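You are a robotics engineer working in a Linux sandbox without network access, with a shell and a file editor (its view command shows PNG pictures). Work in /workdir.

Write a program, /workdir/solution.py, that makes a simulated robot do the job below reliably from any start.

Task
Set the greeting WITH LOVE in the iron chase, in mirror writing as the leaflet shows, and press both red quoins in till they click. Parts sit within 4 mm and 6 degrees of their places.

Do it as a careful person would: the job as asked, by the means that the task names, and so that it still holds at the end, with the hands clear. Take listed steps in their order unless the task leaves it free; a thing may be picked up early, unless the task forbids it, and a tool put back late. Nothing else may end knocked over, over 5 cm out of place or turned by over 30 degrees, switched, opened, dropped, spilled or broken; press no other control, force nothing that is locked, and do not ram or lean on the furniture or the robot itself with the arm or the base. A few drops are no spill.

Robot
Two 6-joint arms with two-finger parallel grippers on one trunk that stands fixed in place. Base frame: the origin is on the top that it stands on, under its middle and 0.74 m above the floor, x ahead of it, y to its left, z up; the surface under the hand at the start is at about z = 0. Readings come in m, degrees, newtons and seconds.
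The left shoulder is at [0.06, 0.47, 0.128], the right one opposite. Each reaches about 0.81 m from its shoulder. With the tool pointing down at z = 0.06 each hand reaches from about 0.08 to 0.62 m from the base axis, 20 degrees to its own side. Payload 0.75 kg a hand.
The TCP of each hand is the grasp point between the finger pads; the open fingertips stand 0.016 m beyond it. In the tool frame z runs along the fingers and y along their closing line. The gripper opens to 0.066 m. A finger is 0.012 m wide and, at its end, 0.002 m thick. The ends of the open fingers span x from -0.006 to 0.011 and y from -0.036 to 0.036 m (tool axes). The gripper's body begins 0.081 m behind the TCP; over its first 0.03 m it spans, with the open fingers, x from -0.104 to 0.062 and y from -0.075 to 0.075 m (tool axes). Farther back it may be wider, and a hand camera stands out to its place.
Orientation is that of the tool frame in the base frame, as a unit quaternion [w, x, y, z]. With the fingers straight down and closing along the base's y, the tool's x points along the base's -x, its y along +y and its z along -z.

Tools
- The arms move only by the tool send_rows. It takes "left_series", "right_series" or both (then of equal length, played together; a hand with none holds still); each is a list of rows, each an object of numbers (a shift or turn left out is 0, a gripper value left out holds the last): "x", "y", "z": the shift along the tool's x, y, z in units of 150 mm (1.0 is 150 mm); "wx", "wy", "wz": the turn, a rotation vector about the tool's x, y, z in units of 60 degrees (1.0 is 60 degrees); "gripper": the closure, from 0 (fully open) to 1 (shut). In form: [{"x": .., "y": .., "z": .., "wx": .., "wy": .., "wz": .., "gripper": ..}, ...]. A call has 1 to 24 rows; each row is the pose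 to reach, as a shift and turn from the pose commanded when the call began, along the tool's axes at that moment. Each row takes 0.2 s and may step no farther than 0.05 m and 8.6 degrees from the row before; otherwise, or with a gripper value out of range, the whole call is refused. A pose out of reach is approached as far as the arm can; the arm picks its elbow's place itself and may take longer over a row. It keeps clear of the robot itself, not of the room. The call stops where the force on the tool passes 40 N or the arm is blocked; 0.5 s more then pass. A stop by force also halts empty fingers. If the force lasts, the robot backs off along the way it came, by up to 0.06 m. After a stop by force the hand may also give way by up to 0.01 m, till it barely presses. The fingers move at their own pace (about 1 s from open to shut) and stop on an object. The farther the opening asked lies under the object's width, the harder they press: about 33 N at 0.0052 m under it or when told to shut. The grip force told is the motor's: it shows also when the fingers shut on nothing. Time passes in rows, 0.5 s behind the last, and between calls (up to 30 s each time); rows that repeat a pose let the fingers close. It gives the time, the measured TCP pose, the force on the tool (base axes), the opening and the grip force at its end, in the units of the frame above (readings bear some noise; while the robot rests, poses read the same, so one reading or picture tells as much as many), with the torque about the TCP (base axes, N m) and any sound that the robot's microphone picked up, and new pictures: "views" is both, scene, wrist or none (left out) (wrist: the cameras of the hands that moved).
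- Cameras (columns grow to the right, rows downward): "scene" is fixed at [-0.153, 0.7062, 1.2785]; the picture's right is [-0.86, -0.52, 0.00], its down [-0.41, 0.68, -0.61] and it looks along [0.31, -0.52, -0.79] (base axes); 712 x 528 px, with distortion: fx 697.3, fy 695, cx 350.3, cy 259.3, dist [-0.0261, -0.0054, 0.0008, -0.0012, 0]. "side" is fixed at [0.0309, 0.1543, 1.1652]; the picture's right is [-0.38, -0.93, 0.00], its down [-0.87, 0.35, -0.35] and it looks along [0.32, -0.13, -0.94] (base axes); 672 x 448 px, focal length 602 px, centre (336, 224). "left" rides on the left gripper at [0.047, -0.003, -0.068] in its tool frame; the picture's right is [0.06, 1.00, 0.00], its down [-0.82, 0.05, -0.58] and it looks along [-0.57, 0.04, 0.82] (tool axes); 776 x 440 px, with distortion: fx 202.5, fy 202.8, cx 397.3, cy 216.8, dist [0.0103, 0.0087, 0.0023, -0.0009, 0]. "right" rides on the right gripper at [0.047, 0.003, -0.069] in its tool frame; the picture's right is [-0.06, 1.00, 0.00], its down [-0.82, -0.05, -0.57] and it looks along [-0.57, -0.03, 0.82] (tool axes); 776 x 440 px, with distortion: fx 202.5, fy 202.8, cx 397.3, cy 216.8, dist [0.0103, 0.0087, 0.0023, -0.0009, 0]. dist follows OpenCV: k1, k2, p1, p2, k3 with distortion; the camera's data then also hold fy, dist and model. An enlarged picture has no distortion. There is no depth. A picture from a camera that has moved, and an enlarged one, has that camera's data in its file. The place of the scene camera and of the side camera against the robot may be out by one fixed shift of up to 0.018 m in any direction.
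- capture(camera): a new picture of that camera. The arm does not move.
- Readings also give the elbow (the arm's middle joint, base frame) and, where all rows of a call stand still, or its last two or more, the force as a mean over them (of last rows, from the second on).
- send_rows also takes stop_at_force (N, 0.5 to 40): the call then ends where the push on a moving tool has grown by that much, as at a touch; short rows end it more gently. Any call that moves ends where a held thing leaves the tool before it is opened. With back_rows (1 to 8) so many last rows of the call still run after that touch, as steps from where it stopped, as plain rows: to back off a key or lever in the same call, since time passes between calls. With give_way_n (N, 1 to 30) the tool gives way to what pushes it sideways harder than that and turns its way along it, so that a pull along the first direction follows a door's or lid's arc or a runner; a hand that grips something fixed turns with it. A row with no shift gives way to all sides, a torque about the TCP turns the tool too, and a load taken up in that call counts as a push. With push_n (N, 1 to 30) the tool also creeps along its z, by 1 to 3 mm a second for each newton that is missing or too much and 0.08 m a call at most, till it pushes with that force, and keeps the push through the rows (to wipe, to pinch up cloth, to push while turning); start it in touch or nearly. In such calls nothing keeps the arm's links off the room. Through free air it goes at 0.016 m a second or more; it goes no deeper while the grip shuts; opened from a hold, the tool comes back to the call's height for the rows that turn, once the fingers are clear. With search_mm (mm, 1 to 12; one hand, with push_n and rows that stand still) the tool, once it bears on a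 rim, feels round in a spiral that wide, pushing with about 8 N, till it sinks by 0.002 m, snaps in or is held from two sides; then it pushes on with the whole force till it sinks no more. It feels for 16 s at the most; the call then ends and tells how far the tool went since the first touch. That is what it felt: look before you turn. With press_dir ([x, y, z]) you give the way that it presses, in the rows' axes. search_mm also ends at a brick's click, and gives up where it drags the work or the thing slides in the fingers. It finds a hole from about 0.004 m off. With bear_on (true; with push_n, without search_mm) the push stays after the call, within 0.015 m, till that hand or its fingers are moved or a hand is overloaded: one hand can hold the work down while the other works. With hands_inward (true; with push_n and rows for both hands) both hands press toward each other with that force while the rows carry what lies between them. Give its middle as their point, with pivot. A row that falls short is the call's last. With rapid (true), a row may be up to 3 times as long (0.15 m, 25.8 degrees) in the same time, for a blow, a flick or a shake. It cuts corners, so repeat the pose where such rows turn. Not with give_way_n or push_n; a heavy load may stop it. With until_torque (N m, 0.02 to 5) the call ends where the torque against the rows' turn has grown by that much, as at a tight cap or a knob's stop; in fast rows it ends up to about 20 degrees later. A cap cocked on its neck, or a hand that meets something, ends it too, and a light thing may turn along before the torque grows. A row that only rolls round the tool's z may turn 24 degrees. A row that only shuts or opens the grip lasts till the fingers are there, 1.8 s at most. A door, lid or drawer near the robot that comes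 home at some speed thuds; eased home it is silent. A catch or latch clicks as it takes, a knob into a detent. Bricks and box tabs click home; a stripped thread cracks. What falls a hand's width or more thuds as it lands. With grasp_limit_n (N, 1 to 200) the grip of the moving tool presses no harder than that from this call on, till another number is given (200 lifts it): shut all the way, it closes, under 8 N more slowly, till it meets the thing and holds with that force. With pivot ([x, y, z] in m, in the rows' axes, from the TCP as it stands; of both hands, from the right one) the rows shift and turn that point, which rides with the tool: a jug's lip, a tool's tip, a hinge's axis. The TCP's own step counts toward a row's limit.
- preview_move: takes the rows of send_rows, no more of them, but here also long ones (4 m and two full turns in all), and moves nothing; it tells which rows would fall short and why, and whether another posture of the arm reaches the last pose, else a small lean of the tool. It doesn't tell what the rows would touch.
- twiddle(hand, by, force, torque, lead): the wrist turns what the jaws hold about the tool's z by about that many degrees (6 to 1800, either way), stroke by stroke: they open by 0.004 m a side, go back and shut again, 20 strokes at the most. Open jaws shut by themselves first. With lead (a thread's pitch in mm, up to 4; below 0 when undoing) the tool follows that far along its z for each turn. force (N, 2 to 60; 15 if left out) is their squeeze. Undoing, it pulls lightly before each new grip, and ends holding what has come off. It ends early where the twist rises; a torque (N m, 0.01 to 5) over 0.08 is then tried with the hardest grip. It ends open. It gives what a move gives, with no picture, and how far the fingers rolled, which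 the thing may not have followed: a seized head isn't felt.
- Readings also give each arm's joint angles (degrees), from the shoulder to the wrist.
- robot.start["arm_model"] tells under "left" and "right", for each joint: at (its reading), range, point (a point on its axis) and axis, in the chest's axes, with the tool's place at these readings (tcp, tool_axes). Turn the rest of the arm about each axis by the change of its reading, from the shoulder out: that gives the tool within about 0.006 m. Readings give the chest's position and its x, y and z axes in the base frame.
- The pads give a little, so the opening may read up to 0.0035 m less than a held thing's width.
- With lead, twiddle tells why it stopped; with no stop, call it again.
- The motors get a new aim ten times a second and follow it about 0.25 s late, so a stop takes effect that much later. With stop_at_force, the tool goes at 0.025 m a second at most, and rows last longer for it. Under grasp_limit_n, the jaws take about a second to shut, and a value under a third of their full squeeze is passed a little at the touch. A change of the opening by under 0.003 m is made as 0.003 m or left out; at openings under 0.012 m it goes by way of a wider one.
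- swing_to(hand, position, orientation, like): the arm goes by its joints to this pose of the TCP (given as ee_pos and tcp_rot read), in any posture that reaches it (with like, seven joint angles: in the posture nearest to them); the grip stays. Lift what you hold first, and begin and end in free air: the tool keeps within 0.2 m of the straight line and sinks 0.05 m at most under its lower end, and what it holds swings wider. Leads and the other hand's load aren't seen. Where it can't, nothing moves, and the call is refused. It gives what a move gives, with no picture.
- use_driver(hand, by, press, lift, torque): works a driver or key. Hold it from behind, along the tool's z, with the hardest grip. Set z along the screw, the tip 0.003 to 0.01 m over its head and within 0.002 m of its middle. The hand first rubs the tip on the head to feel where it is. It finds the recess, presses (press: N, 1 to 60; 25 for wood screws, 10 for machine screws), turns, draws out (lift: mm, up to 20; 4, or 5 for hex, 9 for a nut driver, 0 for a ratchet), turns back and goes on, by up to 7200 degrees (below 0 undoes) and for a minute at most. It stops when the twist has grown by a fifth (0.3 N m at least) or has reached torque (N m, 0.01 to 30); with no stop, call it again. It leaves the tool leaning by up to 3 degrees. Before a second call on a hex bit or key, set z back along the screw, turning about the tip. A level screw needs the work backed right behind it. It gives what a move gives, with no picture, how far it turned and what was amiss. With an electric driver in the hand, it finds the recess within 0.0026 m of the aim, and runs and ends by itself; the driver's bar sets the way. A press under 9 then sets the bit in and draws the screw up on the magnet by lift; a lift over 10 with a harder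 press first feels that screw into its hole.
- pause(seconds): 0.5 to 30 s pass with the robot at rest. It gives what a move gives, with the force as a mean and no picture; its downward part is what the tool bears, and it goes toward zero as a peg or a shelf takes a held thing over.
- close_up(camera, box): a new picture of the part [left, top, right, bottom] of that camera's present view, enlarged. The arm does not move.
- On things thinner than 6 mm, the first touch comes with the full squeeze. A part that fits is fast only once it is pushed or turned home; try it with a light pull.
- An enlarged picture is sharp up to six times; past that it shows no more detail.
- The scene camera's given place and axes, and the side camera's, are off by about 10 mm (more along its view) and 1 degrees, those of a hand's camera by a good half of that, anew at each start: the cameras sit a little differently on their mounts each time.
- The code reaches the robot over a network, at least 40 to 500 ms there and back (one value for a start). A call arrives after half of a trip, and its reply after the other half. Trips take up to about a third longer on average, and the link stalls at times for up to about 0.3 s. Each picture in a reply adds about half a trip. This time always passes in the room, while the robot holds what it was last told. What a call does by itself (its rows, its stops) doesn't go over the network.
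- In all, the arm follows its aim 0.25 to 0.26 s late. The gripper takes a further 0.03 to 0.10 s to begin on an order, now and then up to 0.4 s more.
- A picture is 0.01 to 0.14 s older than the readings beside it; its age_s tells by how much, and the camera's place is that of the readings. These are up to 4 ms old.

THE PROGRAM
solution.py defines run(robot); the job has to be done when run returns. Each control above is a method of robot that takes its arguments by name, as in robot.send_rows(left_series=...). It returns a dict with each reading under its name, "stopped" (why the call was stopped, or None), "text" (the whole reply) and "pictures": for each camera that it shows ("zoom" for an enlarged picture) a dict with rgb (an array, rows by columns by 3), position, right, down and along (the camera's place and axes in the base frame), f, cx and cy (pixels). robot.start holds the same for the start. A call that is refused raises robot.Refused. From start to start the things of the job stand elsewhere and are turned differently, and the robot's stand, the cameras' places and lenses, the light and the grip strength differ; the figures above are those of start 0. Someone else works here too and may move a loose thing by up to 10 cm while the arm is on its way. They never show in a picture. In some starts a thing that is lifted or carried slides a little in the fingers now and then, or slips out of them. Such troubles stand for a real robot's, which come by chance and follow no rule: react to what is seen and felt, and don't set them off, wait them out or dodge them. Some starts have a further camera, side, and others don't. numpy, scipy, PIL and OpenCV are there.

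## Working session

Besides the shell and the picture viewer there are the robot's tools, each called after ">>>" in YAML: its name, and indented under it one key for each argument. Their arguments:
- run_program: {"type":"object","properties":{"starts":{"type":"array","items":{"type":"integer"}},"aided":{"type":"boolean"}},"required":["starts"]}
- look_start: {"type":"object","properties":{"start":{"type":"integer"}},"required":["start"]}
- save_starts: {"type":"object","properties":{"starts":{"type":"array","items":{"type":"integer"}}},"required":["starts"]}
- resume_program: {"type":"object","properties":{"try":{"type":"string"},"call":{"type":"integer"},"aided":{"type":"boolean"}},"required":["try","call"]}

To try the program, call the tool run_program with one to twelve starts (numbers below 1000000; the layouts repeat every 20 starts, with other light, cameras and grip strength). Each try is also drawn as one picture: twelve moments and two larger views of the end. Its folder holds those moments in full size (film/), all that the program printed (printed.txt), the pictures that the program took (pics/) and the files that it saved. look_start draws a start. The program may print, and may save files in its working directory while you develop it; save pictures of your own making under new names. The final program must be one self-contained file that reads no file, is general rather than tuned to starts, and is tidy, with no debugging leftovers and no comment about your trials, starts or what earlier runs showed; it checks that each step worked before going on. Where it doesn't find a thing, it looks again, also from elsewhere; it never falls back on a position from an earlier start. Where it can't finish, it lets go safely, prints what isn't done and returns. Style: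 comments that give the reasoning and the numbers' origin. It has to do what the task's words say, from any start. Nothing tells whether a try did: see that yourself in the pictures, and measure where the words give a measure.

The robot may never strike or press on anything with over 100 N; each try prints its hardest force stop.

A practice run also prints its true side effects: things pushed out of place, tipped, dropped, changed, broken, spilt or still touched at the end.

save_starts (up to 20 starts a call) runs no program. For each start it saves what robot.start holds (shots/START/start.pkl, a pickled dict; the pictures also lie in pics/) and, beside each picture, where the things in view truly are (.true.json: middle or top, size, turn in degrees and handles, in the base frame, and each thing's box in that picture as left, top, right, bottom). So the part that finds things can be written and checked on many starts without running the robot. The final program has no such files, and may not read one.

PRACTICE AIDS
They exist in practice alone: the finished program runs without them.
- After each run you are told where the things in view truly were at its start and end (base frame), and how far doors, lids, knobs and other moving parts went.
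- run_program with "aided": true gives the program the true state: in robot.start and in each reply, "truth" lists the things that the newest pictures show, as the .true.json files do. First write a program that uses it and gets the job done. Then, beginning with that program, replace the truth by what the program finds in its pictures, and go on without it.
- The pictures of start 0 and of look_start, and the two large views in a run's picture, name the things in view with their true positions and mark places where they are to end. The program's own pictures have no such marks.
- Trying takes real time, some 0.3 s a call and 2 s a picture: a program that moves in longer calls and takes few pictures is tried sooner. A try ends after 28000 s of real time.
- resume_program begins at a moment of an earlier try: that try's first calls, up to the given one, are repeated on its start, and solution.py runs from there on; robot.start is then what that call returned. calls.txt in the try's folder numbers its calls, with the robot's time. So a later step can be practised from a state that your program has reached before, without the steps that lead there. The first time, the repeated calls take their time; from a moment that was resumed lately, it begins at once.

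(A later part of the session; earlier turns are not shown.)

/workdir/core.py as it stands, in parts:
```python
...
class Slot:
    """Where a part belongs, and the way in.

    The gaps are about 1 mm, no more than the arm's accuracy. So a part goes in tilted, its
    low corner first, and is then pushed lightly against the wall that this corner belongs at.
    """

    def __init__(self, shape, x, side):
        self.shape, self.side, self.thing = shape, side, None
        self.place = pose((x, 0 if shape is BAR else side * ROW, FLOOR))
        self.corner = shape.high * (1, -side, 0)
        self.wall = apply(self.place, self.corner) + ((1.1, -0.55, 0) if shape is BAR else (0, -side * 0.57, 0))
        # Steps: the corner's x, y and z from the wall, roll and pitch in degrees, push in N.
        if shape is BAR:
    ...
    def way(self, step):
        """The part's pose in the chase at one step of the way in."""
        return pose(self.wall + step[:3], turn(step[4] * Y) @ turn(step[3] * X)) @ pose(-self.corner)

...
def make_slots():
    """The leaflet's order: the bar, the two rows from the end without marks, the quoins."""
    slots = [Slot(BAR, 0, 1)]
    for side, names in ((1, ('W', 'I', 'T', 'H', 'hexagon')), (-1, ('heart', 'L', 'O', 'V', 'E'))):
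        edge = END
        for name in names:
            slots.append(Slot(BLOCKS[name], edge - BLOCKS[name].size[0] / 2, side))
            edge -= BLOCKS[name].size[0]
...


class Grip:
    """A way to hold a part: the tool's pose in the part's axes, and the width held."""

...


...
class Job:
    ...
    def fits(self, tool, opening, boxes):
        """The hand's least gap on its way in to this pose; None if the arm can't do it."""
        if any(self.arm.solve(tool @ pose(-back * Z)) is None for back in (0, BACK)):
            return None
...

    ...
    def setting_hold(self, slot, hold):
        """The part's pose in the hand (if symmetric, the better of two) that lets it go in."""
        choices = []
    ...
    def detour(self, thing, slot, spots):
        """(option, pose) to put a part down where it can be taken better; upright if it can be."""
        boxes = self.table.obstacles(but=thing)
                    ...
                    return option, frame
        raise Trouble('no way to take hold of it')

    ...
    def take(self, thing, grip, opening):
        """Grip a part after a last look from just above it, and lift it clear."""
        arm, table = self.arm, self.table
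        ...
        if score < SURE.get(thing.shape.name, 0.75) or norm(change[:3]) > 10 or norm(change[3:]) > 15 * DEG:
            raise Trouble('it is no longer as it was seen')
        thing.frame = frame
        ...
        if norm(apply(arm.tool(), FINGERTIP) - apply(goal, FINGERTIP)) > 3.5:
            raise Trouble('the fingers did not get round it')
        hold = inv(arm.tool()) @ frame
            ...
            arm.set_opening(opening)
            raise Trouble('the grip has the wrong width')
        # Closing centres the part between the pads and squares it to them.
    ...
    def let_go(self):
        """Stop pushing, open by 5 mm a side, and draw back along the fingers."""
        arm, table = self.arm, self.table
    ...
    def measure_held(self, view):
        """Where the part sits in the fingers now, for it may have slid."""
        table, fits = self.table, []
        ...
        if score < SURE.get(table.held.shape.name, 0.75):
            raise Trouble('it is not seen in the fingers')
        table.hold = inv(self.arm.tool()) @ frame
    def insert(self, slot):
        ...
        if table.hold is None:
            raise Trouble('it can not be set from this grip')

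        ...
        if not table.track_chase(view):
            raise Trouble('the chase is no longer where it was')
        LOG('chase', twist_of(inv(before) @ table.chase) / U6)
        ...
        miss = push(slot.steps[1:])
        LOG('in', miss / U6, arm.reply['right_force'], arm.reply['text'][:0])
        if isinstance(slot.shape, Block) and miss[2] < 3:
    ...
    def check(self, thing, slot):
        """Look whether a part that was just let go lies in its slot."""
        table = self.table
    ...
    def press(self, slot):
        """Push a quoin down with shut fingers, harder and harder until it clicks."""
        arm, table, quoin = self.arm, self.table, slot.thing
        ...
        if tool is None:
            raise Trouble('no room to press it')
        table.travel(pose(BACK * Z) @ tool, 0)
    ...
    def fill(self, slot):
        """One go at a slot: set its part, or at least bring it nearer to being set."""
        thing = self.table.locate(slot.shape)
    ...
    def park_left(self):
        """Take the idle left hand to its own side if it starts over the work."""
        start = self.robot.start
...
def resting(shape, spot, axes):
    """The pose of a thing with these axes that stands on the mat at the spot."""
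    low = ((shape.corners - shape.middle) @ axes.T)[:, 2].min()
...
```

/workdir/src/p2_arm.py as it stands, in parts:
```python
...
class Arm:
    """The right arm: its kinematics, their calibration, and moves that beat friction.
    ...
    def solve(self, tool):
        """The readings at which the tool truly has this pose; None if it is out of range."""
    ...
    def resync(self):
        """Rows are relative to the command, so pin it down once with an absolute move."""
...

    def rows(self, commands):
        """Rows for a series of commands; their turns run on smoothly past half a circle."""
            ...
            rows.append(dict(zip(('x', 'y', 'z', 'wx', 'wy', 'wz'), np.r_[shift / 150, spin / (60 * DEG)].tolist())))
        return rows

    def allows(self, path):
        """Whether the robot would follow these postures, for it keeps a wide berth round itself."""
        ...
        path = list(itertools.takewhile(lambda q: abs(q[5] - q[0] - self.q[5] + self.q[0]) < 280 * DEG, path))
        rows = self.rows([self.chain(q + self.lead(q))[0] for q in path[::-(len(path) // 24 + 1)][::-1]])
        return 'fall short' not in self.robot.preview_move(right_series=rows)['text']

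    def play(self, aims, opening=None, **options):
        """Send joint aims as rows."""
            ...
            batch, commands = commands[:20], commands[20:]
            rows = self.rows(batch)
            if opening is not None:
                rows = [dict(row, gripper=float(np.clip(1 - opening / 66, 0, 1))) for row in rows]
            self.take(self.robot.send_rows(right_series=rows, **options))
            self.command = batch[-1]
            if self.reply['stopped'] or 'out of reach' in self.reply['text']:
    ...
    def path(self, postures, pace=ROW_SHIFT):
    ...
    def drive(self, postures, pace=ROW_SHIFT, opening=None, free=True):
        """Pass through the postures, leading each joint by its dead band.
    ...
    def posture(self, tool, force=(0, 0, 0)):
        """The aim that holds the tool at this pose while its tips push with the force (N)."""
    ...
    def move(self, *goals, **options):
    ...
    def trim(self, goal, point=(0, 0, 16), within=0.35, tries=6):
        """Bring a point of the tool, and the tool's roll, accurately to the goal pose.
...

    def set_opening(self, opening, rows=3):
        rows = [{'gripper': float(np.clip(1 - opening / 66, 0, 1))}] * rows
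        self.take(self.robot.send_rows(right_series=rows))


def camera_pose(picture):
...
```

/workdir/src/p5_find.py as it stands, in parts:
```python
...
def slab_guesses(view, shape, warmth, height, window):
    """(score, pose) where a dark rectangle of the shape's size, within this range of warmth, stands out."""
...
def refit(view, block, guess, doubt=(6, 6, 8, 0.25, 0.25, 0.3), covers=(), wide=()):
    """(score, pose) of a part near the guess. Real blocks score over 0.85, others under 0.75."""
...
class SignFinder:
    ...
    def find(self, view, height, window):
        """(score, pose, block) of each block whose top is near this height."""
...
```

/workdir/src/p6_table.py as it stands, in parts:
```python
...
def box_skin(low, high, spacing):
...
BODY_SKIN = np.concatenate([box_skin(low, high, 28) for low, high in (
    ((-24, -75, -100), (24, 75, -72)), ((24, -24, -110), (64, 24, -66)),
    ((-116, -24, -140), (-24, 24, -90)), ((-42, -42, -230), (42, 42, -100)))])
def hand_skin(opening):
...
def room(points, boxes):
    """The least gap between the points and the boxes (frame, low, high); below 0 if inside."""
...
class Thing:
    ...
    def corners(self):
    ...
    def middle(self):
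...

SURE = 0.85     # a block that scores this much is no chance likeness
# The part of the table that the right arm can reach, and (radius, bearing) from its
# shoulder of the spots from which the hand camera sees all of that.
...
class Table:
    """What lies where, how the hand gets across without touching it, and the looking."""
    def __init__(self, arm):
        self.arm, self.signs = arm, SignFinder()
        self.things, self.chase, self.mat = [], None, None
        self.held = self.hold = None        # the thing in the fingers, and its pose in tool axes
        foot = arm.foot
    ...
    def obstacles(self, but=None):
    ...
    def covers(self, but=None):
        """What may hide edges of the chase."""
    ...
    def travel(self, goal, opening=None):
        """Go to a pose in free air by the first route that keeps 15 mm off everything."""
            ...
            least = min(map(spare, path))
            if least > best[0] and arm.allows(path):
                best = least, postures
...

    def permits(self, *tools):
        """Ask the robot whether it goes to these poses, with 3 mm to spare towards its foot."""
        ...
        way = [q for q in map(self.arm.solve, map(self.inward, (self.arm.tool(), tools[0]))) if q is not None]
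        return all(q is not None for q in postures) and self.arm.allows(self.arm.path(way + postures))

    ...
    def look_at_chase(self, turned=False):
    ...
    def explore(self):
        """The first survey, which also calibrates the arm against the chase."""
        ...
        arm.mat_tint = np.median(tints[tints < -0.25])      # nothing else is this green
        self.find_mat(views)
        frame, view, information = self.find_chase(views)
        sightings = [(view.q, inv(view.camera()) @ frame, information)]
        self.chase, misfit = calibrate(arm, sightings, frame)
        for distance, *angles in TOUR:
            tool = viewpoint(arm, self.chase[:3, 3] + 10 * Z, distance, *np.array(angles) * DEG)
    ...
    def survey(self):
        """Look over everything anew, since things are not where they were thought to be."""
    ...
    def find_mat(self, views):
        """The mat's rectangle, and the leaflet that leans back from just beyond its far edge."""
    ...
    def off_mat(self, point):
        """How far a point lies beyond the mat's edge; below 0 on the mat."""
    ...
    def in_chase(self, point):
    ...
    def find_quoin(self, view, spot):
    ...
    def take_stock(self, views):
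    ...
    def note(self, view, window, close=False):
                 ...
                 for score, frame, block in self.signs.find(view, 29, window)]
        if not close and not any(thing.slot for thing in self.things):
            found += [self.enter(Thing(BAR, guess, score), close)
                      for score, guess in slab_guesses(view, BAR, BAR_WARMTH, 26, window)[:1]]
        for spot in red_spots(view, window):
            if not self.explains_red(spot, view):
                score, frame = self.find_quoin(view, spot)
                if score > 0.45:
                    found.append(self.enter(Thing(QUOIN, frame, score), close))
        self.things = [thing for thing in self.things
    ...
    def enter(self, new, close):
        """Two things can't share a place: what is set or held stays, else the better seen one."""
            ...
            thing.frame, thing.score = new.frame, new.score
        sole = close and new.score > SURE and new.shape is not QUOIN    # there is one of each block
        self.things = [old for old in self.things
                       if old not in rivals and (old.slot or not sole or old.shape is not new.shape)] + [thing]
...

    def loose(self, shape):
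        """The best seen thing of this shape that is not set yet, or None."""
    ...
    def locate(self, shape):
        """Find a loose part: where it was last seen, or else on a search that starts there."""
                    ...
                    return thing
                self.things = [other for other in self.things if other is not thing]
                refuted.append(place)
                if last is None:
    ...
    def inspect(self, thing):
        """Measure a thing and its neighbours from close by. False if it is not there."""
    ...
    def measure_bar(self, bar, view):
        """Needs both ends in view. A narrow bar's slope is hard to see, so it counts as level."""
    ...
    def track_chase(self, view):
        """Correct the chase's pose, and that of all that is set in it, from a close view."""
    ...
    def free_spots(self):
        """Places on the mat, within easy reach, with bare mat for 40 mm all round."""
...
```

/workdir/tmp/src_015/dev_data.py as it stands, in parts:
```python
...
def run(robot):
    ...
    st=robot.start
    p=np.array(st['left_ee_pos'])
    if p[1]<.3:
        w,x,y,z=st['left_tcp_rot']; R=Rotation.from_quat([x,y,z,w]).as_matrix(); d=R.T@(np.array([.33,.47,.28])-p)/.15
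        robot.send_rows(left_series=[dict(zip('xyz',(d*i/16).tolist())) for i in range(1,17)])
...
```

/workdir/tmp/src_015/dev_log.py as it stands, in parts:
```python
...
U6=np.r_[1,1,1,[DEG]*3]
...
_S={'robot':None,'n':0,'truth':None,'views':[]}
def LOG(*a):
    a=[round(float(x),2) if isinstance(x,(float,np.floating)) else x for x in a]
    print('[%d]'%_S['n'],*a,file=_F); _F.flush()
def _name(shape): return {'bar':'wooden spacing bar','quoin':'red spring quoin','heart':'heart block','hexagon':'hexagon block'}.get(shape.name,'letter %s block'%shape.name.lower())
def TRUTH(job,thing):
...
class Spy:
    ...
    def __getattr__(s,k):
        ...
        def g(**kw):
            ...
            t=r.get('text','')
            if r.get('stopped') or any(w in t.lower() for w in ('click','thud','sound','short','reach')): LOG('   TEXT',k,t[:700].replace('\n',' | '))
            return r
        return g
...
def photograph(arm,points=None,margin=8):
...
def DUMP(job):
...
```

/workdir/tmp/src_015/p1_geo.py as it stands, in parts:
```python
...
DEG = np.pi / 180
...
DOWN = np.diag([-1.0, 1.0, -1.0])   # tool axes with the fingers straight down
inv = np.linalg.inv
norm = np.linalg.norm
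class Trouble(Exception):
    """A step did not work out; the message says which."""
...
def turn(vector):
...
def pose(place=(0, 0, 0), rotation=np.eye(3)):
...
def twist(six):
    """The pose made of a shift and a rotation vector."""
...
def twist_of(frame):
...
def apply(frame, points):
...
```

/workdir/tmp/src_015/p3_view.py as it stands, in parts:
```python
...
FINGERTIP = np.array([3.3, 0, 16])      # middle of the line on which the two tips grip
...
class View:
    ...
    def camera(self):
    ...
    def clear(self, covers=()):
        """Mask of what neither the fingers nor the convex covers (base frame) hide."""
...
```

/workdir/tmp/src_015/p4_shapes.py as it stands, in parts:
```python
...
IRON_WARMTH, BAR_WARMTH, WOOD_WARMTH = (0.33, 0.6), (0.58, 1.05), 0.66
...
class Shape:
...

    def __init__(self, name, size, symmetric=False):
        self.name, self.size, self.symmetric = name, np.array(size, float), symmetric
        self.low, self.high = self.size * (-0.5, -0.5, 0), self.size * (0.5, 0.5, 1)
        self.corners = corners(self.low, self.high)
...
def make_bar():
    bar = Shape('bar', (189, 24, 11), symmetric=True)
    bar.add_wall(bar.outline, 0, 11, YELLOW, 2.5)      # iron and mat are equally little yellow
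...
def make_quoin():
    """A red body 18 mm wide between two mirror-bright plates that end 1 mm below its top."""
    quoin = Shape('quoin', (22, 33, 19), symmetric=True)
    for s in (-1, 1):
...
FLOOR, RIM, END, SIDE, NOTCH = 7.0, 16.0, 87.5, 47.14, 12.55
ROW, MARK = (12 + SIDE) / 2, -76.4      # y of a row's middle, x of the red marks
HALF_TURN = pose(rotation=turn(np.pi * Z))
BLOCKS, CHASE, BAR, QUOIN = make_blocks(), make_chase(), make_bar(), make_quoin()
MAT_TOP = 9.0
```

```bash
cd /workdir && python - <<'E'
def sub(fn,a,b,n=1):
    s=open(fn).read(); assert s.count(a)==n,(fn,a,s.count(a)); open(fn,'w').write(s.replace(a,b))
f='src/p4_shapes.py'
sub(f,"""    def __init__(self, name, size, symmetric=False):
        self.name, self.size, self.symmetric = name, np.array(size, float), symmetric
""","""    def __init__(self, name, size, symmetric=False, least=0.75):
        self.name, self.size, self.symmetric = name, np.array(size, float), symmetric
        self.least = least      # the score from which it counts as seen where it is expected
""")
sub(f,"(189, 24, 11), symmetric=True)","(189, 24, 11), symmetric=True, least=0.4)")
sub(f,"(22, 33, 19), symmetric=True)","(22, 33, 19), symmetric=True, least=0.45)")
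f='src/p6_table.py'
sub(f,"""        if not close and not any(thing.slot for thing in self.things):
            found += [self.enter(Thing(BAR, guess, score), close)
                      for score, guess in slab_guesses(view, BAR, BAR_WARMTH, 26, window)[:1]]
""","""        for score, guess in [] if close else slab_guesses(view, BAR, BAR_WARMTH, 26, window)[:1]:
            if all(score > bar.score and not bar.slot for bar in self.things if bar.shape is BAR):
                found.append(self.enter(Thing(BAR, guess, score), close))
""")
sub(f,"""        sole = close and new.score > SURE and new.shape is not QUOIN    # there is one of each block
""","""        # There is one bar and one of each block, and chance likenesses score under 0.85.
        sole = new.shape is BAR or close and new.score > 0.85 and new.shape is not QUOIN
""")
sub(f,"SURE = 0.85     # a block that scores this much is no chance likeness\n","")
sub(f,"if score > 0.45:\n                    found","if score > QUOIN.least:\n                    found")
sub(f,"""    def permits(self, *tools):""","""    def permits(self, *tools, opening=None):""")
sub(f,"self.arm.allows(self.arm.path(way + postures))","self.arm.allows(self.arm.path(way + postures), opening)")
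sub(f,"arm.allows(path):","arm.allows(path, opening):")
f='src/p2_arm.py'
sub(f,"    def rows(self, commands):","    def rows(self, commands, opening=None):")
sub(f,"""        return rows

    def allows(self, path):""","""        return rows if opening is None else [dict(row, gripper=closure(opening)) for row in rows]

    def allows(self, path, opening=None):""")
sub(f,"for q in path[::-(len(path) // 24 + 1)][::-1]])","for q in path[::-(len(path) // 24 + 1)][::-1]], opening)")
sub(f,"""            rows = self.rows(batch)
            if opening is not None:
                rows = [dict(row, gripper=float(np.clip(1 - opening / 66, 0, 1))) for row in rows]
            self.take(self.robot.send_rows(right_series=rows, **options))
""","""            self.take(self.robot.send_rows(right_series=self.rows(batch, opening)))
""")
sub(f,"def play(self, aims, opening=None, **options):","def play(self, aims, opening=None):")
sub(f,"""    def set_opening(self, opening, rows=3):
        rows = [{'gripper': float(np.clip(1 - opening / 66, 0, 1))}] * rows
        self.take(self.robot.send_rows(right_series=rows))

""","""    def set_opening(self, opening):
        self.take(self.robot.send_rows(right_series=[{'gripper': closure(opening)}] * 3))


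def closure(opening):
    return float(np.clip(1 - opening / 66, 0, 1))

""")
E
cat > src/p7_job.py <<'E'
# ---------------------------------------------------------------- the job

class Slot:
    """Where a part belongs, and the way in.

    The gaps are about 1 mm, no more than the arm's accuracy. So a part goes in tilted, its
    low corner first, and is then pushed lightly against the wall that this corner belongs at.
    """

    def __init__(self, shape, x, side):
        self.shape, self.side = shape, side
        self.thing, self.locked = None, False       # what is set here; whether it has clicked
        self.place = pose((x, 0 if shape is BAR else side * ROW, FLOOR))
        self.corner = shape.high * (1, -side, 0)
        self.wall = apply(self.place, self.corner) + ((1.1, -0.55, 0) if shape is BAR else (0, -side * 0.57, 0))
        # Steps: the corner's x, y and z from the wall, roll and pitch in degrees, push in N.
        # Allowed misses, in mm and degrees, are what a seated part can show to the camera.
        if shape is BAR:
            steps = [(-3.5, 3.5, 26, 14, 0, 0, 0, 0), (-3.5, 3.5, 5.7, 14, 3, 0, 0, 0),
                     (0, 3.5, 5.7, 14, 3, 1.5, 0, 0), (0, 3.5, 3.6, 14, -0.5, 1, 0, -2),
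                     (0, 0, 3.2, 14, -0.3, 1, -2.5, -1), (0, 0, 0, 0, 0, 0, -1, -2.5)]
            allowed = 1.8, 1.1, 4, 6, 2, 0.8
        elif shape is QUOIN:
            # No room to stay off the last block: meet it above the rim and slide down along it.
            steps = [(-4, 3.5, 28, 10, 0, 0, 0, 0), (-4, 3.5, 14, 10, 0, 0, 0, 0),
                     (0, 3.5, 14, 10, 0, 2.5, 0, 0), (0, 3.5, 6.5, 10, 0, 2, 0, 0),
                     (0, 0, 6.5, 10, 0, 2, -2, 0), (0, 0, 0, 0, 0, 1, -1.2, -2.5)]
            allowed = 4, 2, 4, 4, 4, 4.5
        else:
            steps = [(-4, 3.5, 28, 10, 0, 0, 0, 0), (-4, 3.5, 6.5, 10, 0, 0, 0, 0),
                     (-4, 0, 6.5, 10, 0, 0, -2, 0), (-4, 0, 0, 0, 0, 0, -1.2, -2.5)]
            allowed = 2.8, 2, 3.5, 7, 7, 4.5
        self.steps = np.array(steps) * (1, side, 1, side * DEG, DEG, 1, side, 1)
        self.allowed = np.array(allowed) * (1, 1, 1, DEG, DEG, DEG)

    def way(self, step):
        """The part's pose in the chase at one step of the way in."""
        return pose(self.wall + step[:3], turn(step[4] * Y) @ turn(step[3] * X)) @ pose(-self.corner)

    def miss(self, frame):
        """How far the top of a part with this pose in the chase is from its place: shift and turn."""
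        if self.shape.symmetric and frame[0, 0] < 0:
            frame = frame @ HALF_TURN
        top = pose(self.shape.size * Z)
        return twist_of(inv(self.place @ top) @ frame @ top)

    def holds(self, frame):
        return (np.abs(self.miss(frame)) < self.allowed).all()


def make_slots():
    """The leaflet's order: the bar, the two rows from the end without marks, the quoins."""
    slots = [Slot(BAR, 0, 1)]
    for side, names in ((1, ('W', 'I', 'T', 'H', 'hexagon')), (-1, ('heart', 'L', 'O', 'V', 'E'))):
        edge = END
        for name in names:
            slots.append(Slot(BLOCKS[name], edge - BLOCKS[name].size[0] / 2, side))
            edge -= BLOCKS[name].size[0]
    # A quoin has 3 mm of play between the last block and the rim.
    return slots + [Slot(QUOIN, edge - QUOIN.high[0], side) for side in (1, -1)]


class Grip:
    """A way to hold a part: the tool's pose in the part's axes, and the width held."""

    def __init__(self, shape, quarter, pitch, shift):
        # The tips stay 3 mm above the rim and the bar when the part is seated.
        height = 4.5 if shape is BAR else 14.5 if shape is QUOIN else 14.0
        height += 4 * min(abs(np.sin(pitch)), 0.5) if abs(pitch) < 35 * DEG else -2
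        axes = turn(quarter * np.pi / 2 * Z)
        self.tool = pose(axes @ (shift, 0, height), axes @ turn(pitch * Y) @ DOWN) @ pose(-FINGERTIP)
        self.width = shape.size[1 - quarter % 2]
        self.sets = quarter % 2 == 0 and abs(pitch) < 35 * DEG      # fit to go into the chase
        self.key = quarter, round(pitch / DEG), round(shift)
        self.cost = abs(pitch) / (15 * DEG) + abs(shift) / 5


def grips(shape):
    for quarter in (0, 2) if shape is BAR else range(4):
        reach = 25 if shape is BAR else shape.size[quarter % 2] / 2 - 7
        for pitch, shift in itertools.product(np.arange(-135, 136, 15) * DEG, (0, -reach, reach)):
            yield Grip(shape, quarter, pitch, shift)


def resting(shape, spot, axes):
    """The pose of a thing with these axes that stands on the mat at the spot."""
    low = ((shape.corners - shape.middle) @ axes.T)[:, 2].min()
    return pose((*spot[:2], MAT_TOP - low), axes) @ pose(-shape.middle)


def laid_flat(frame):
    """The axes of a thing that lies on the same face as now."""
    up = np.sign(frame[2, :3]) * (np.abs(frame[2, :3]) == np.abs(frame[2, :3]).max())
    return turn(np.pi * X) if up[2] < 0 else turn(np.cross(up, Z) * np.pi / 2)


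BACK = 45       # the hand looks, comes in and leaves from this far back along its fingers


class Job:
    def __init__(self, robot):
        self.robot, self.arm = robot, Arm(robot)
        self.table, self.slots = Table(self.arm), make_slots()
        self.failed = []        # grips that went wrong with the present part
        self.taken_from = None

    # Planning

    def fits(self, tool, opening, boxes):
        """The hand's least gap on its way in to this pose; None if the arm can't do it."""
        if any(self.arm.solve(tool @ pose(-back * Z)) is None for back in (0, BACK)):
            return None
        skin = hand_skin(opening)
        way_in = np.concatenate([skin - back * Z for back in (0, 12, BACK)])
        return room(apply(tool, way_in), [box for box in boxes if room(tool[None, :3, 3], [box]) < 250])

    def options(self, thing, frame, wanted=lambda grip: True):
        """Yield (cost, grip, opening) for the ways to take a thing that has this pose, best first."""
        boxes, found = self.table.obstacles(but=thing), []
        for grip in filter(wanted, grips(thing.shape)):
            tool = frame @ grip.tool
            if tool[2, 2] > -0.45:      # flatter than this, the gripper's body meets the table
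                continue
            for play in (7, 4.5, 2.5):
                opening = grip.width + 2 * play
                gap = self.fits(tool, opening, boxes)
                if gap is None:
                    break
                berth = self.table.berth(apply(tool, hand_skin(opening)))
                if gap > -1 and berth > -35:
                    # Under 4 mm, room beside the part and beside its neighbours both count.
                    cost = grip.cost + 2.5 * max(0, 4 - gap) + 1.5 * max(0, 5 - play) + 0.1 * max(0, -berth)
                    found.append((cost + 8 * self.failed.count(grip.key), grip, opening))
                if gap > 4:
                    break
        for cost, grip, opening in sorted(found, key=lambda option: option[0])[:80]:
            tool = frame @ grip.tool
            if self.table.permits(tool @ pose(-BACK * Z), tool, pose(BACK * Z) @ tool, opening=opening):
                yield cost, grip, opening

    def setting_hold(self, slot, hold):
        """The part's pose in the hand (if symmetric, the better of two) that lets it go in."""
        choices = []
        for choice in (hold, hold @ HALF_TURN)[:1 + slot.shape.symmetric]:
            tools = [self.table.chase @ slot.way(step) @ inv(choice) for step in slot.steps[[0, -1]]]
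            postures = [self.arm.solve(tool) for tool in tools + [tools[1] @ pose(-BACK * Z)]]
            if all(q is not None and abs(q[5]) < 165 * DEG for q in postures) and \
                    room(apply(tools[1], BODY_SKIN), self.table.fixtures) > 12:
                choices.append((abs(postures[0][5]), choice))
        return min(choices, key=lambda entry: entry[0], default=(0, None))[1]

    def direct(self, thing, frame, slot):
        """The best option that also brings the part into its slot; its cost is infinite if none does."""
        def wanted(grip):
            return grip.sets and self.setting_hold(slot, inv(grip.tool)) is not None

        return next(self.options(thing, frame, wanted), (np.inf, None, None))

    def detour(self, thing, slot):
        """(option, pose) to put a part down where it can be taken better; upright if it can be."""
        spots = self.table.free_spots()
        boxes = self.table.obstacles(but=thing)
        options = list(itertools.islice(self.options(thing, thing.frame), 20))
        for upright in (True, False):
            plans = []
            for spot, yaw in itertools.product(spots, np.arange(0, 360, 30) * DEG):
                frame = resting(thing.shape, spot, turn(yaw * Z) @ (np.eye(3) if upright else laid_flat(thing.frame)))
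                option = next((option for option in options if (frame @ option[1].tool)[2, 2] < -0.45
                               and (self.fits(frame @ option[1].tool, option[2], boxes) or 0) > 3), None)
                if option:
                    plans.append((option[0] - 3 * (frame @ option[1].tool)[2, 2], option, frame))
            for _, option, frame in sorted(plans, key=lambda plan: plan[0]):
                if not upright or self.direct(thing, frame, slot)[0] < 3:
                    return option, frame
        raise Trouble('no way to take hold of it')

    # Handling

    def take(self, thing, grip, opening):
        """Grip a part after a last look from just above it, and lift it clear."""
        arm, table = self.arm, self.table
        table.travel(thing.frame @ grip.tool @ pose(-BACK * Z), opening)
        view = photograph(arm, thing.corners(), 14)
        if thing.shape is QUOIN:
            score, frame = table.find_quoin(view, thing.middle())
            frame = min((frame, frame @ HALF_TURN), key=lambda f: norm(twist_of(inv(thing.frame) @ f)[3:]))
        else:
            # From here only one end of the bar shows, which tells little of its length or slope.
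            doubt = (0.5, 4, 3, 0.02, 0.002, 0.05) if thing.shape is BAR else (4, 4, 4, 0.1, 0.1, 0.1)
            score, frame = refit(view, thing.shape, thing.frame, doubt, wide=(5,))
        change = twist_of(inv(thing.frame) @ frame)
        LOG('take', thing.shape.name, grip.key, opening, score, change / U6)
        if score < thing.shape.least or norm(change[:3]) > 10 or norm(change[3:]) > 15 * DEG:
            raise Trouble('it is no longer as it was seen')
        thing.frame = self.taken_from = frame
        TRUTH(self, thing)
        self.failed.append(grip.key)
        goal = frame @ grip.tool
        arm.move(goal @ pose(-16 * Z), pace=10)
        arm.trim(goal @ pose(-16 * Z), within=0.6, tries=3)
        arm.move(goal, pace=6)
        if norm(apply(arm.tool(), FINGERTIP) - apply(goal, FINGERTIP)) > 3.5:
            raise Trouble('the fingers did not get round it')
        hold = inv(arm.tool()) @ frame
        arm.set_opening(0)
        LOG('gripped', arm.opening, grip.width, twist_of(grip.tool @ hold) / U6)
        if not -4.5 < arm.opening - grip.width < 2:
            arm.set_opening(opening)
            raise Trouble('the grip has the wrong width')
        # Closing centres the part between the pads and squares it to them.
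        slip = twist_of(hold @ grip.tool) * (1, 0, 1, 0, 1, 0)
        table.held, table.hold = thing, twist(slip) @ inv(grip.tool)
        arm.move(pose(max(12, 58 - thing.corners()[:, 2].min()) * Z) @ arm.tool(), pace=12)
        self.failed.pop()

    def let_go(self):
        """Stop pushing, open by 5 mm a side, and draw back along the fingers."""
        arm, table = self.arm, self.table
        arm.drive([arm.q], free=False)
        table.held.frame, table.held = arm.tool() @ table.hold, None
        arm.set_opening(arm.opening + 11)
        arm.move(arm.tool() @ pose(-BACK * Z), pace=10, free=False)

    def put_down(self, frame):
        tool = frame @ inv(self.table.hold)
        self.table.travel(pose(48 * Z) @ tool)
        self.arm.drive([self.arm.posture(tool, (0, 0, -1))], pace=6, free=False)
        self.let_go()

    def stage(self, thing, slot):
        """Move a part to a free place on the mat from which it can be set."""
        (_, grip, opening), frame = self.detour(thing, slot)
        self.take(thing, grip, opening)
        self.put_down(frame)

    def measure_held(self, view):
        """Where the part sits in the fingers now, for it may have slid."""
        table, fits = self.table, []
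        shape, expected = table.held.shape, self.arm.tool() @ table.hold
        doubt = {BAR: (1, 1, 1.5, 0.04, 0.005, 0.02),
                 QUOIN: (3, 1.5, 0.5, 0.02, 0.01, 0.02)}.get(shape, (3, 1.5, 2, 0.05, 0.06, 0.05))
        for slide in (0 * X, 6 * X, -6 * X, -6 * Z):
            fits.append(refit(view, shape, expected @ pose(slide), doubt))
            if fits[-1][0] > shape.least + 0.1:
                break
        score, frame = max(fits, key=lambda entry: entry[0])
        LOG('held', score, twist_of(inv(expected) @ frame) / U6)
        if score < shape.least:
            raise Trouble('it is not seen in the fingers')
        table.hold = inv(self.arm.tool()) @ frame

    def insert(self, slot):
        """Carry the held part over its slot, measure both, and feel it home. False if it sticks."""
        arm, table = self.arm, self.table
        hold = self.setting_hold(slot, table.hold)
        if hold is None:
            raise Trouble('it can not be set from this grip')
        table.hold = hold

        def tool_at(step):
            return table.chase @ slot.way(step) @ inv(table.hold)

        def push(steps):
            arm.drive([arm.posture(tool_at(step), table.chase[:3, :3] @ step[5:]) for step in steps],
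                      pace=2.5, free=False)
            return slot.miss(inv(table.chase) @ arm.tool() @ table.hold)

        table.travel(pose(8 * Z) @ tool_at(slot.steps[0]))
        view = photograph(arm, np.r_[apply(table.chase, CHASE.corners),
                                     apply(arm.tool() @ table.hold, slot.shape.corners)])
        self.measure_held(view)
        before = table.chase
        if not table.track_chase(view):
            raise Trouble('the chase is no longer where it was')
        LOG('chase', twist_of(inv(before) @ table.chase) / U6)
        TRUTH(self, table.held)
        arm.move(tool_at(slot.steps[0]), pace=8)
        arm.trim(tool_at(slot.steps[0]), apply(table.hold, slot.corner), within=0.6, tries=3)
        miss = push(slot.steps[1:])
        LOG('in', miss / U6, arm.reply['right_force'])
        if miss[2] > 3.5:       # on the rim or the bar it would stand 9 mm high or more
            arm.move(pose(30 * Z) @ arm.tool(), pace=6, free=False)
            return False
        if isinstance(slot.shape, Block):
            miss = push(np.array([(0, 0.3 * slot.side, 0.5, 0, 0, 3, 0, 0)]))    # close up the row
            LOG('slid', miss / U6, arm.reply['right_force'])
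        self.let_go()
        return True

    def seated(self, thing, slot, view):
        """Whether the view shows a part in its slot. The chase must have been tracked in it."""
        table = self.table
        if thing.shape is BAR:
            score, frame = refit(view, BAR, thing.frame, (3, 3, 3, 0.003, 0.003, 0.03), table.covers(thing))
        else:
            tilt = 0.01 if thing.shape is QUOIN else 0.1
            score, frame = refit(view, thing.shape, thing.frame, (3, 3, 3, tilt, tilt, 0.05), table.covers(thing))
        if score > thing.shape.least:
            thing.frame = frame
        LOG('seated', thing.shape.name, score, slot.miss(inv(table.chase) @ frame) / U6)
        return score > thing.shape.least and slot.holds(inv(table.chase) @ frame)

    def check(self, thing, slot):
        """Look whether a part that was just let go lies in its slot."""
        table = self.table
        if thing.shape is BAR:
            view = table.look_at_chase()
            seen = table.track_chase(view) and table.measure_bar(thing, view)
            LOG('bar', slot.miss(inv(table.chase) @ thing.frame) / U6)
            return seen and slot.holds(inv(table.chase) @ thing.frame)
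        view = photograph(self.arm, apply(table.chase, CHASE.corners))
        table.track_chase(view)
        return self.seated(thing, slot, view)

    def press(self, slot):
        """Push a quoin down with shut fingers, harder and harder until it clicks."""
        arm, table, quoin = self.arm, self.table, slot.thing
        top, boxes = apply(quoin.frame, QUOIN.size * Z), table.obstacles(quoin)
        tools = [pose(top, table.chase[:3, :3] @ turn(quarter * np.pi / 2 * Z) @ turn(pitch * DEG * Y) @ DOWN)
                 @ pose(-FINGERTIP) for pitch in (0, 15, -15, 30, -30) for quarter in range(4)]
        tool = next((tool for tool in tools if (self.fits(tool, 0, boxes) or 0) > 2 and table.permits(tool)), None)
        if tool is None:
            raise Trouble('no room to press it')
        table.travel(pose(BACK * Z) @ tool, 0)
        arm.move(pose(8 * Z) @ tool, pace=10)
        arm.trim(pose(8 * Z) @ tool, within=0.6, tries=3)
        clicks = arm.clicks
        try:
            # About three quarters of the force asked for arrive; the robot itself stops at 40 N.
            for force in range(2, 57, 6):
                arm.drive([arm.posture(tool, (0, 0, -force))], pace=4, free=False)
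                LOG('press', force, apply(inv(table.chase) @ arm.tool(), FINGERTIP), arm.reply['right_force'])
                if arm.clicks > clicks:
                    break
        finally:
            slot.locked = arm.clicks > clicks
        arm.drive([arm.q], free=False)
        arm.move(pose(BACK * Z) @ tool, pace=10, free=False)

    # The whole

    def fill(self, slot):
        """One go at a slot: set its part, or at least bring it nearer to being set."""
        table = self.table
        entry = [(table.chase @ slot.place, slot.shape.low - (8, 0, 0), slot.shape.high + 15 * Z)]
        for other in table.things:
            if not other.slot and other.shape is not slot.shape and table.in_chase(other.middle()) \
                    and room(apply(other.frame, box_skin(other.shape.low, other.shape.high, 6)), entry) < -2:
                if table.inspect(other):
                    return self.stage(other, next((s for s in self.slots if s.shape is other.shape), self.slots[1]))
                return table.forget(other)
        thing = table.locate(slot.shape)
        if slot.shape is QUOIN:
            # Its tilt can't be seen well, so one that may be tilted is first stood on the mat.
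            if table.off_mat(thing.middle()) > -14 or table.in_chase(thing.middle()):
                return self.stage(thing, slot)
        if slot.shape is QUOIN or not slot.holds(inv(table.chase) @ thing.frame):
            cost, grip, opening = self.direct(thing, thing.frame, slot)
            if cost > 6 and cost >= next(self.options(thing, thing.frame), [0])[0] + 6:
                return self.stage(thing, slot)
            self.take(thing, grip, opening)
            self.failed.append(grip.key)
            if not any(self.insert(slot) for _ in range(3)):
                raise Trouble('it does not go in')
            if not self.check(thing, slot):
                raise Trouble('it does not lie in its place')
        thing.slot, slot.thing = slot, thing
        TRUTH(self, thing)

    def verify(self):
        """Look over all that is set, from two sides if need be, and strike off what is amiss."""
        amiss = [slot for slot in self.slots if slot.thing]
        for turned in (False, True):
            if amiss:
                view = self.table.look_at_chase(turned)
                if not self.table.track_chase(view):
                    raise Trouble('the chase is no longer where it was')
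                amiss = [slot for slot in amiss if not self.seated(slot.thing, slot, view)]
        for slot in self.slots:
            # What follows in the same row has to come out too, as a part goes in from that side.
            if slot.thing and not slot.locked and any(
                    bad is slot or bad.side == slot.side and bad.shape is not BAR
                    and bad.place[0, 3] > slot.place[0, 3] and slot.shape is not BAR for bad in amiss):
                slot.thing.slot, slot.thing = None, None
        return not amiss

    def free_hand(self):
        """Get the hand clear, in step with its command, and empty."""
        arm, table = self.arm, self.table
        if table.held:
            arm.set_opening(0)
            if arm.opening < 10:        # it has slipped out, so it will lie about below
                frame = arm.tool() @ table.hold
                table.held.frame, table.held = pose((MAT_TOP - frame[2, 3]) * Z) @ frame, None
        if apply(arm.tool(), FINGERTIP)[2] < 70:
            arm.move(pose(BACK * Z) @ arm.tool() if table.held else arm.tool() @ pose(-BACK * Z), pace=10, free=False)
        if not arm.in_step:
            arm.resync()
        if table.held:
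            frames = [resting(table.held.shape, spot, turn(yaw * Z)) for spot in table.free_spots()
                      for yaw in np.arange(0, 360, 30) * DEG]
            boxes = table.obstacles()
            self.put_down(next((frame for frame in frames
                                if (self.fits(frame @ inv(table.hold), arm.opening + 11, boxes) or 0) > 3),
                               self.taken_from))

    def recover(self, thorough):
        """After a mishap, free the hand and make sure of the chase, or of the whole table."""
        table = self.table
        self.free_hand()
        if table.ready and (thorough or not table.track_chase(table.look_at_chase())):
            views = table.survey()
            self.verify()
            table.take_stock(views)

    def step(self):
        """Do the next thing that is needed. True when all is done and has been seen to be."""
        if not self.table.ready:
            return self.table.explore()
        slot = next((slot for slot in self.slots if not slot.thing or slot.shape is QUOIN and not slot.locked), None)
        if slot is None:
            return self.verify()
        if slot.thing:
            self.press(slot)
        elif slot.shape is not QUOIN or self.slots[-2].thing or self.verify():      # the type is checked first
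            self.fill(slot)

    def work(self):
        """Step on while there is progress; each stage may take a dozen goes."""
        self.park_left()
        best = goes = mishaps = 0
        shaken = True       # the command is unknown at the start, as after a mishap
        while goes < 12:
            try:
                if shaken:
                    self.recover(thorough=mishaps % 3 == 2)
                    shaken = False
                if self.step():
                    return
            except (Trouble, self.robot.Refused) as trouble:
                LOG('TROUBLE', trouble)
                shaken, mishaps = True, mishaps + 1
            goes += 1
            progress = self.table.ready + sum(bool(slot.thing) + slot.locked for slot in self.slots)
            if progress > best:
                best, goes, mishaps, self.failed = progress, 0, 0, []
        raise Trouble('no headway')

    def park_left(self):
        """Take the idle left hand to its own side if it starts over the work."""
        start = self.robot.start
        place = np.array(start['left_ee_pos'])
        if place[1] < 0.3:
            w, x, y, z = start['left_tcp_rot']
            shift = Rotation.from_quat([x, y, z, w]).inv().apply((0.33, 0.47, 0.28) - place) / 0.15
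            self.robot.send_rows(left_series=[dict(zip('xyz', (shift * k / 16).tolist())) for k in range(1, 17)])
E
python - <<'E'
def sub(fn,a,b,n=1):
    s=open(fn).read(); assert s.count(a)==n,(fn,a,s.count(a)); open(fn,'w').write(s.replace(a,b))
f='/workdir/src/p6_table.py'
sub(f,"""        self.things, self.chase, self.mat = [], None, None
""","""        self.things, self.chase, self.mat, self.ready = [], None, None, False
""")
sub(f,"""        self.find_mat(views)
        self.take_stock(views)
""","""        self.find_mat(views)
        self.take_stock(views)
        self.ready = True
        LOG('explored', [(t.shape.name, round(float(t.score), 2)) for t in self.things])
""")
sub(f,"""                self.things = [other for other in self.things if other is not thing]
""","""                self.forget(thing)
""")
sub(f,"""    def loose(self, shape):""","""    def forget(self, thing):
        self.things = [other for other in self.things if other is not thing]

    def loose(self, shape):""")
E
cat > src/dev_a.py <<'E'
def run(robot):
    job=Job(Spy(robot))
    try:
        job.work(); print('DONE', _S['n'], 'troubles', _S.get('tr',0))
    except Exception: LOG(traceback.format_exc()); print(traceback.format_exc()[-300:])
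    DUMP(job)
E
python - <<'E'
s=open('/workdir/src/dev_log.py').read()
s=s.replace("""    print('[%d]'%_S['n'],*a""","""    if a[0]=='TROUBLE': _S['tr']=_S.get('tr',0)+1
    print('[%d]'%_S['n'],*a""")
s=s.replace("""            if r.get('stopped') or any(w in t.lower() for w in ('click','thud','sound','short','reach')): LOG('   TEXT',k,t[:700].replace('\\n',' | '))""",
"""            if k=='preview_move':
                if 'short' in t: LOG('   preview',t[t.find('('):][:90])
            elif r.get('stopped') or any(w in t.lower() for w in ('heard','short','reach')):
                LOG('   TEXT',k,r.get('stopped'),r.get('right_ee_pos'),r.get('right_force'),r.get('right_gripper_width'),[l[:200] for l in t.split('\\n') if not l.startswith(('left_','right_','chest','time_s','right joints'))])""")
open('/workdir/src/dev_log.py','w').write(s)
E
./build.sh dev_a; grep -n "preview" src/dev_log.py
```

```text
27:            if k=='preview_move':
28:                if 'short' in t: LOG('   preview',t[t.find('('):][:90])
```

>>> run_program:
  starts: [0,7,4,16]
  aided: true

```text
start 0: the program ran to its end; ended at 2612 s after 1804 calls; force stops 0; side effects: none; picture: runs/019_start0/film.png
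truly, at the start (base frame, m): iron chase middle [0.326, -0.251, 0.017], turned -4.0 degrees; wooden spacing bar middle [0.485, -0.217, 0.023], turned -90.0 degrees; letter o block middle [0.211, -0.111, 0.021], turned 20.0 degrees; letter t block middle [0.506, 0.03, 0.021], turned 148.0 degrees; heart block middle [0.407, -0.069, 0.021], turned 27.0 degrees; letter w block middle [0.357, -0.148, 0.021], turned -167.0 degrees; letter e block middle [0.386, 0.074, 0.018], turned -57.0 degrees; letter v block middle [0.194, -0.427, 0.019], turned 52.0 degrees; letter h block middle [0.145, -0.323, 0.012], turned -39.0 degrees; letter l block middle [0.178, -0.211, 0.012], turned -88.0 degrees; hexagon block middle [0.263, -0.451, 0.021], turned -75.0 degrees; letter i block middle [0.411, -0.159, 0.021], turned 96.0 degrees; red spring quoin middle [0.523, -0.381, 0.019], turned 44.0 degrees; red spring quoin middle [0.555, -0.465, 0.019], turned -123.0 degrees; brown spacer strip middle [0.455, 0.387, 0.021], turned -90.0 degrees; teal back cover middle [0.35, 0.387, 0.037], turned -90.0 degrees
truly, at the end (base frame, m): iron chase middle [0.327, -0.251, 0.017], turned -4.0 degrees; wooden spacing bar middle [0.326, -0.251, 0.022], turned -4.0 degrees; letter o block middle [0.34, -0.281, 0.028], turned -4.0 degrees; letter t block middle [0.345, -0.223, 0.028], turned -4.0 degrees; heart block middle [0.397, -0.285, 0.028], turned -4.0 degrees; letter w block middle [0.396, -0.226, 0.028], turned -4.0 degrees; letter e block middle [0.386, 0.075, 0.018], turned -58.0 degrees; letter v block middle [0.305, -0.278, 0.028], turned -4.0 degrees; letter h block middle [0.315, -0.221, 0.028], turned 176.0 degrees; letter l block middle [0.37, -0.283, 0.028], turned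 -4.0 degrees; hexagon block middle [0.283, -0.218, 0.028], turned 176.0 degrees; letter i block middle [0.368, -0.224, 0.028], turned -4.0 degrees; red spring quoin middle [0.523, -0.381, 0.019], turned 44.0 degrees; red spring quoin middle [0.555, -0.465, 0.019], turned -123.0 degrees; letter n block middle [0.492, -0.057, 0.021], turned -95.0 degrees; brown spacer strip middle [0.455, 0.387, 0.021], turned -90.0 degrees
Traceback (most recent call last):
  File "solution.py", line 1772, in run
    job.work(); print('DONE', _S['n'], 'troubles', _S.get('tr',0))
    ~~~~~~~~^^
  File "solution.py", line 1721, in work
    raise Trouble('no headway')
<run_path>.Trouble: no headway

start 7: the program ran to its end; ended at 598 s after 406 calls; force stops 0; side effects: type e is still touched; picture: runs/019_start7/film.png
truly, at the start (base frame, m): iron chase middle [0.35, -0.217, 0.017], turned -90.0 degrees; wooden spacing bar middle [0.485, -0.217, 0.023], turned -90.0 degrees; letter o block middle [0.393, -0.049, 0.021], turned 122.0 degrees; letter t block middle [0.441, -0.189, 0.021], turned 91.0 degrees; heart block middle [0.212, 0.018, 0.021], turned -90.0 degrees; letter w block middle [0.215, -0.221, 0.021], turned -47.0 degrees; letter e block middle [0.497, 0.044, 0.021], turned -162.0 degrees; letter v block middle [0.21, -0.124, 0.021], turned -176.0 degrees; letter h block middle [0.243, -0.477, 0.021], turned 153.0 degrees; letter l block middle [0.237, -0.279, 0.021], turned 170.0 degrees; hexagon block middle [0.348, -0.464, 0.021], turned -97.0 degrees; letter i block middle [0.499, -0.354, 0.021], turned 81.0 degrees; red spring quoin middle [0.247, -0.354, 0.019], turned -38.0 degrees; red spring quoin middle [0.172, -0.408,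 0.011], turned -28.0 degrees; letter k block middle [0.27, 0.018, 0.021], turned -85.0 degrees; letter f block middle [0.344, -0.377, 0.021], turned -88.0 degrees
truly, at the end (base frame, m): iron chase middle [0.35, -0.217, 0.017], turned -90.0 degrees; wooden spacing bar middle [0.35, -0.217, 0.022], turned -90.0 degrees; letter o block middle [0.321, -0.232, 0.028], turned 90.0 degrees; letter t block middle [0.379, -0.234, 0.028], turned -90.0 degrees; heart block middle [0.32, -0.289, 0.028], turned -90.0 degrees; letter w block middle [0.379, -0.284, 0.028], turned -90.0 degrees; letter e block middle [0.497, 0.044, 0.021], turned -163.0 degrees; letter v block middle [0.321, -0.198, 0.028], turned -90.0 degrees; letter h block middle [0.379, -0.204, 0.028], turned 90.0 degrees; letter l block middle [0.321, -0.262, 0.028], turned -90.0 degrees; hexagon block middle [0.379, -0.171, 0.028], turned -90.0 degrees; letter i block middle [0.379, -0.256, 0.028], turned 90.0 degrees; red spring quoin middle [0.247, -0.354, 0.019], turned -38.0 degrees; red spring quoin middle [0.172, -0.408, 0.011], turned -28.0 degrees; letter n block middle [0.492, -0.057, 0.021], turned -95.0 degrees; yellow album page middle [0.515, 0.192, 0.023], turned -90.0 degrees
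Traceback (most recent call last):
  File "solution.py", line 1772, in run
    job.work(); print('DONE', _S['n'], 'troubles', _S.get('tr',0))
    ~~~~~~~~^^
  File "solution.py", line 1721, in work
    raise Trouble('no headway')
<run_path>.Trouble: no headway

start 4: the program ran to its end; ended at 1402 s after 1070 calls; force stops 0; side effects: type t on the floor; picture: runs/019_start4/film.png
truly, at the start (base frame, m): iron chase middle [0.35, -0.217, 0.017], turned -90.0 degrees; wooden spacing bar middle [0.485, -0.217, 0.023], turned -90.0 degrees; letter o block middle [0.146, -0.178, 0.012], turned -111.0 degrees; letter t block middle [0.498, 0.064, 0.021], turned 59.0 degrees; heart block middle [0.395, 0.028, 0.021], turned -174.0 degrees; letter w block middle [0.241, -0.234, 0.021], turned -163.0 degrees; letter e block middle [0.419, -0.066, 0.021], turned -77.0 degrees; letter v block middle [0.205, -0.092, 0.021], turned 136.0 degrees; letter h block middle [0.183, -0.428, 0.016], turned 8.0 degrees; letter l block middle [0.216, -0.331, 0.021], turned 56.0 degrees; hexagon block middle [0.279, -0.439, 0.021], turned 45.0 degrees; letter i block middle [0.434, -0.354, 0.021], turned -157.0 degrees; red spring quoin middle [0.478, -0.395, 0.019], turned -163.0 degrees; red spring quoin middle [0.187, -0.477, 0.015], turned 82.0 degrees; brown spacer strip middle [0.455, 0.387, 0.021], turned -90.0 degrees; teal back cover middle [0.35, 0.387, 0.037], turned -90.0 degrees
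truly, at the end (base frame, m): iron chase middle [0.35, -0.217, 0.017], turned -90.0 degrees; wooden spacing bar middle [0.349, -0.218, 0.022], turned 90.0 degrees; letter o block middle [0.146, -0.178, 0.012], turned -111.0 degrees; letter t block middle [0.53, -0.582, -0.728], turned 83.0 degrees; heart block middle [0.395, 0.028, 0.021], turned -174.0 degrees; letter w block middle [0.379, -0.284, 0.028], turned -90.0 degrees; letter e block middle [0.419, -0.066, 0.021], turned -77.0 degrees; letter v block middle [0.205, -0.092, 0.021], turned 136.0 degrees; letter h block middle [0.183, -0.428, 0.016], turned 7.0 degrees; letter l block middle [0.216, -0.331, 0.021], turned 56.0 degrees; hexagon block middle [0.279, -0.439, 0.021], turned 45.0 degrees; letter i block middle [0.378, -0.256, 0.028], turned 90.0 degrees; red spring quoin middle [0.478, -0.395, 0.019], turned -163.0 degrees; red spring quoin middle [0.187, -0.477, 0.015], turned 82.0 degrees; brown spacer strip middle [0.455, 0.387, 0.021], turned -90.0 degrees; teal back cover middle [0.35, 0.387, 0.037], turned -90.0 degrees
Traceback (most recent call last):
  File "solution.py", line 1772, in run
    job.work(); print('DONE', _S['n'], 'troubles', _S.get('tr',0))
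    ~~~~~~~~^^
  File "solution.py", line 1721, in work
    raise Trouble('no headway')
<run_path>.Trouble: no headway

start 16: the program ran to its end; ended at 1099 s after 695 calls; force stops 0; side effects: none; picture: runs/019_start16/film.png
truly, at the start (base frame, m): iron chase middle [0.35, -0.217, 0.017], turned -90.0 degrees; wooden spacing bar middle [0.485, -0.217, 0.023], turned -90.0 degrees; letter o block middle [0.163, -0.001, 0.012], turned 25.0 degrees; letter t block middle [0.433, 0.044, 0.021], turned -66.0 degrees; heart block middle [0.498, 0.016, 0.021], turned 76.0 degrees; letter w block middle [0.366, 0.065, 0.021], turned -121.0 degrees; letter e block middle [0.253, -0.129, 0.021], turned 173.0 degrees; letter v block middle [0.422, -0.49, 0.021], turned -87.0 degrees; letter h block middle [0.192, -0.433, 0.018], turned 90.0 degrees; letter l block middle [0.335, -0.486, 0.021], turned 24.0 degrees; hexagon block middle [0.521, -0.367, 0.021], turned -52.0 degrees; letter i block middle [0.23, -0.32, 0.021], turned -160.0 degrees; red spring quoin middle [0.397, -0.439, 0.019], turned -97.0 degrees; red spring quoin middle [0.515, -0.475, 0.019], turned 100.0 degrees; brown spacer strip middle [0.455, 0.387, 0.021], turned -90.0 degrees; teal back cover middle [0.35, 0.387, 0.037], turned -90.0 degrees
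truly, at the end (base frame, m): iron chase middle [0.35, -0.217, 0.017], turned -90.0 degrees; wooden spacing bar middle [0.35, -0.218, 0.022], turned -90.0 degrees; letter o block middle [0.321, -0.232, 0.028], turned 90.0 degrees; letter t block middle [0.379, -0.234, 0.028], turned -90.0 degrees; heart block middle [0.32, -0.289, 0.028], turned -90.0 degrees; letter w block middle [0.379, -0.284, 0.028], turned -90.0 degrees; letter e block middle [0.321, -0.168, 0.028], turned -90.0 degrees; letter v block middle [0.321, -0.198, 0.028], turned -90.0 degrees; letter h block middle [0.379, -0.204, 0.028], turned 90.0 degrees; letter l block middle [0.321, -0.262, 0.028], turned -90.0 degrees; hexagon block middle [0.379, -0.171, 0.028], turned -90.0 degrees; letter i block middle [0.379, -0.256, 0.028], turned -90.0 degrees; red spring quoin middle [0.379, -0.142, 0.026], turned -91.0 degrees; red spring quoin middle [0.321, -0.142, 0.026], turned 90.0 degrees; green project board middle [0.38, -0.217, 0.009], turned -90.0 degrees; brown spacer strip middle [0.455, 0.387, 0.021], turned -90.0 degrees
DONE 695 troubles 2
```

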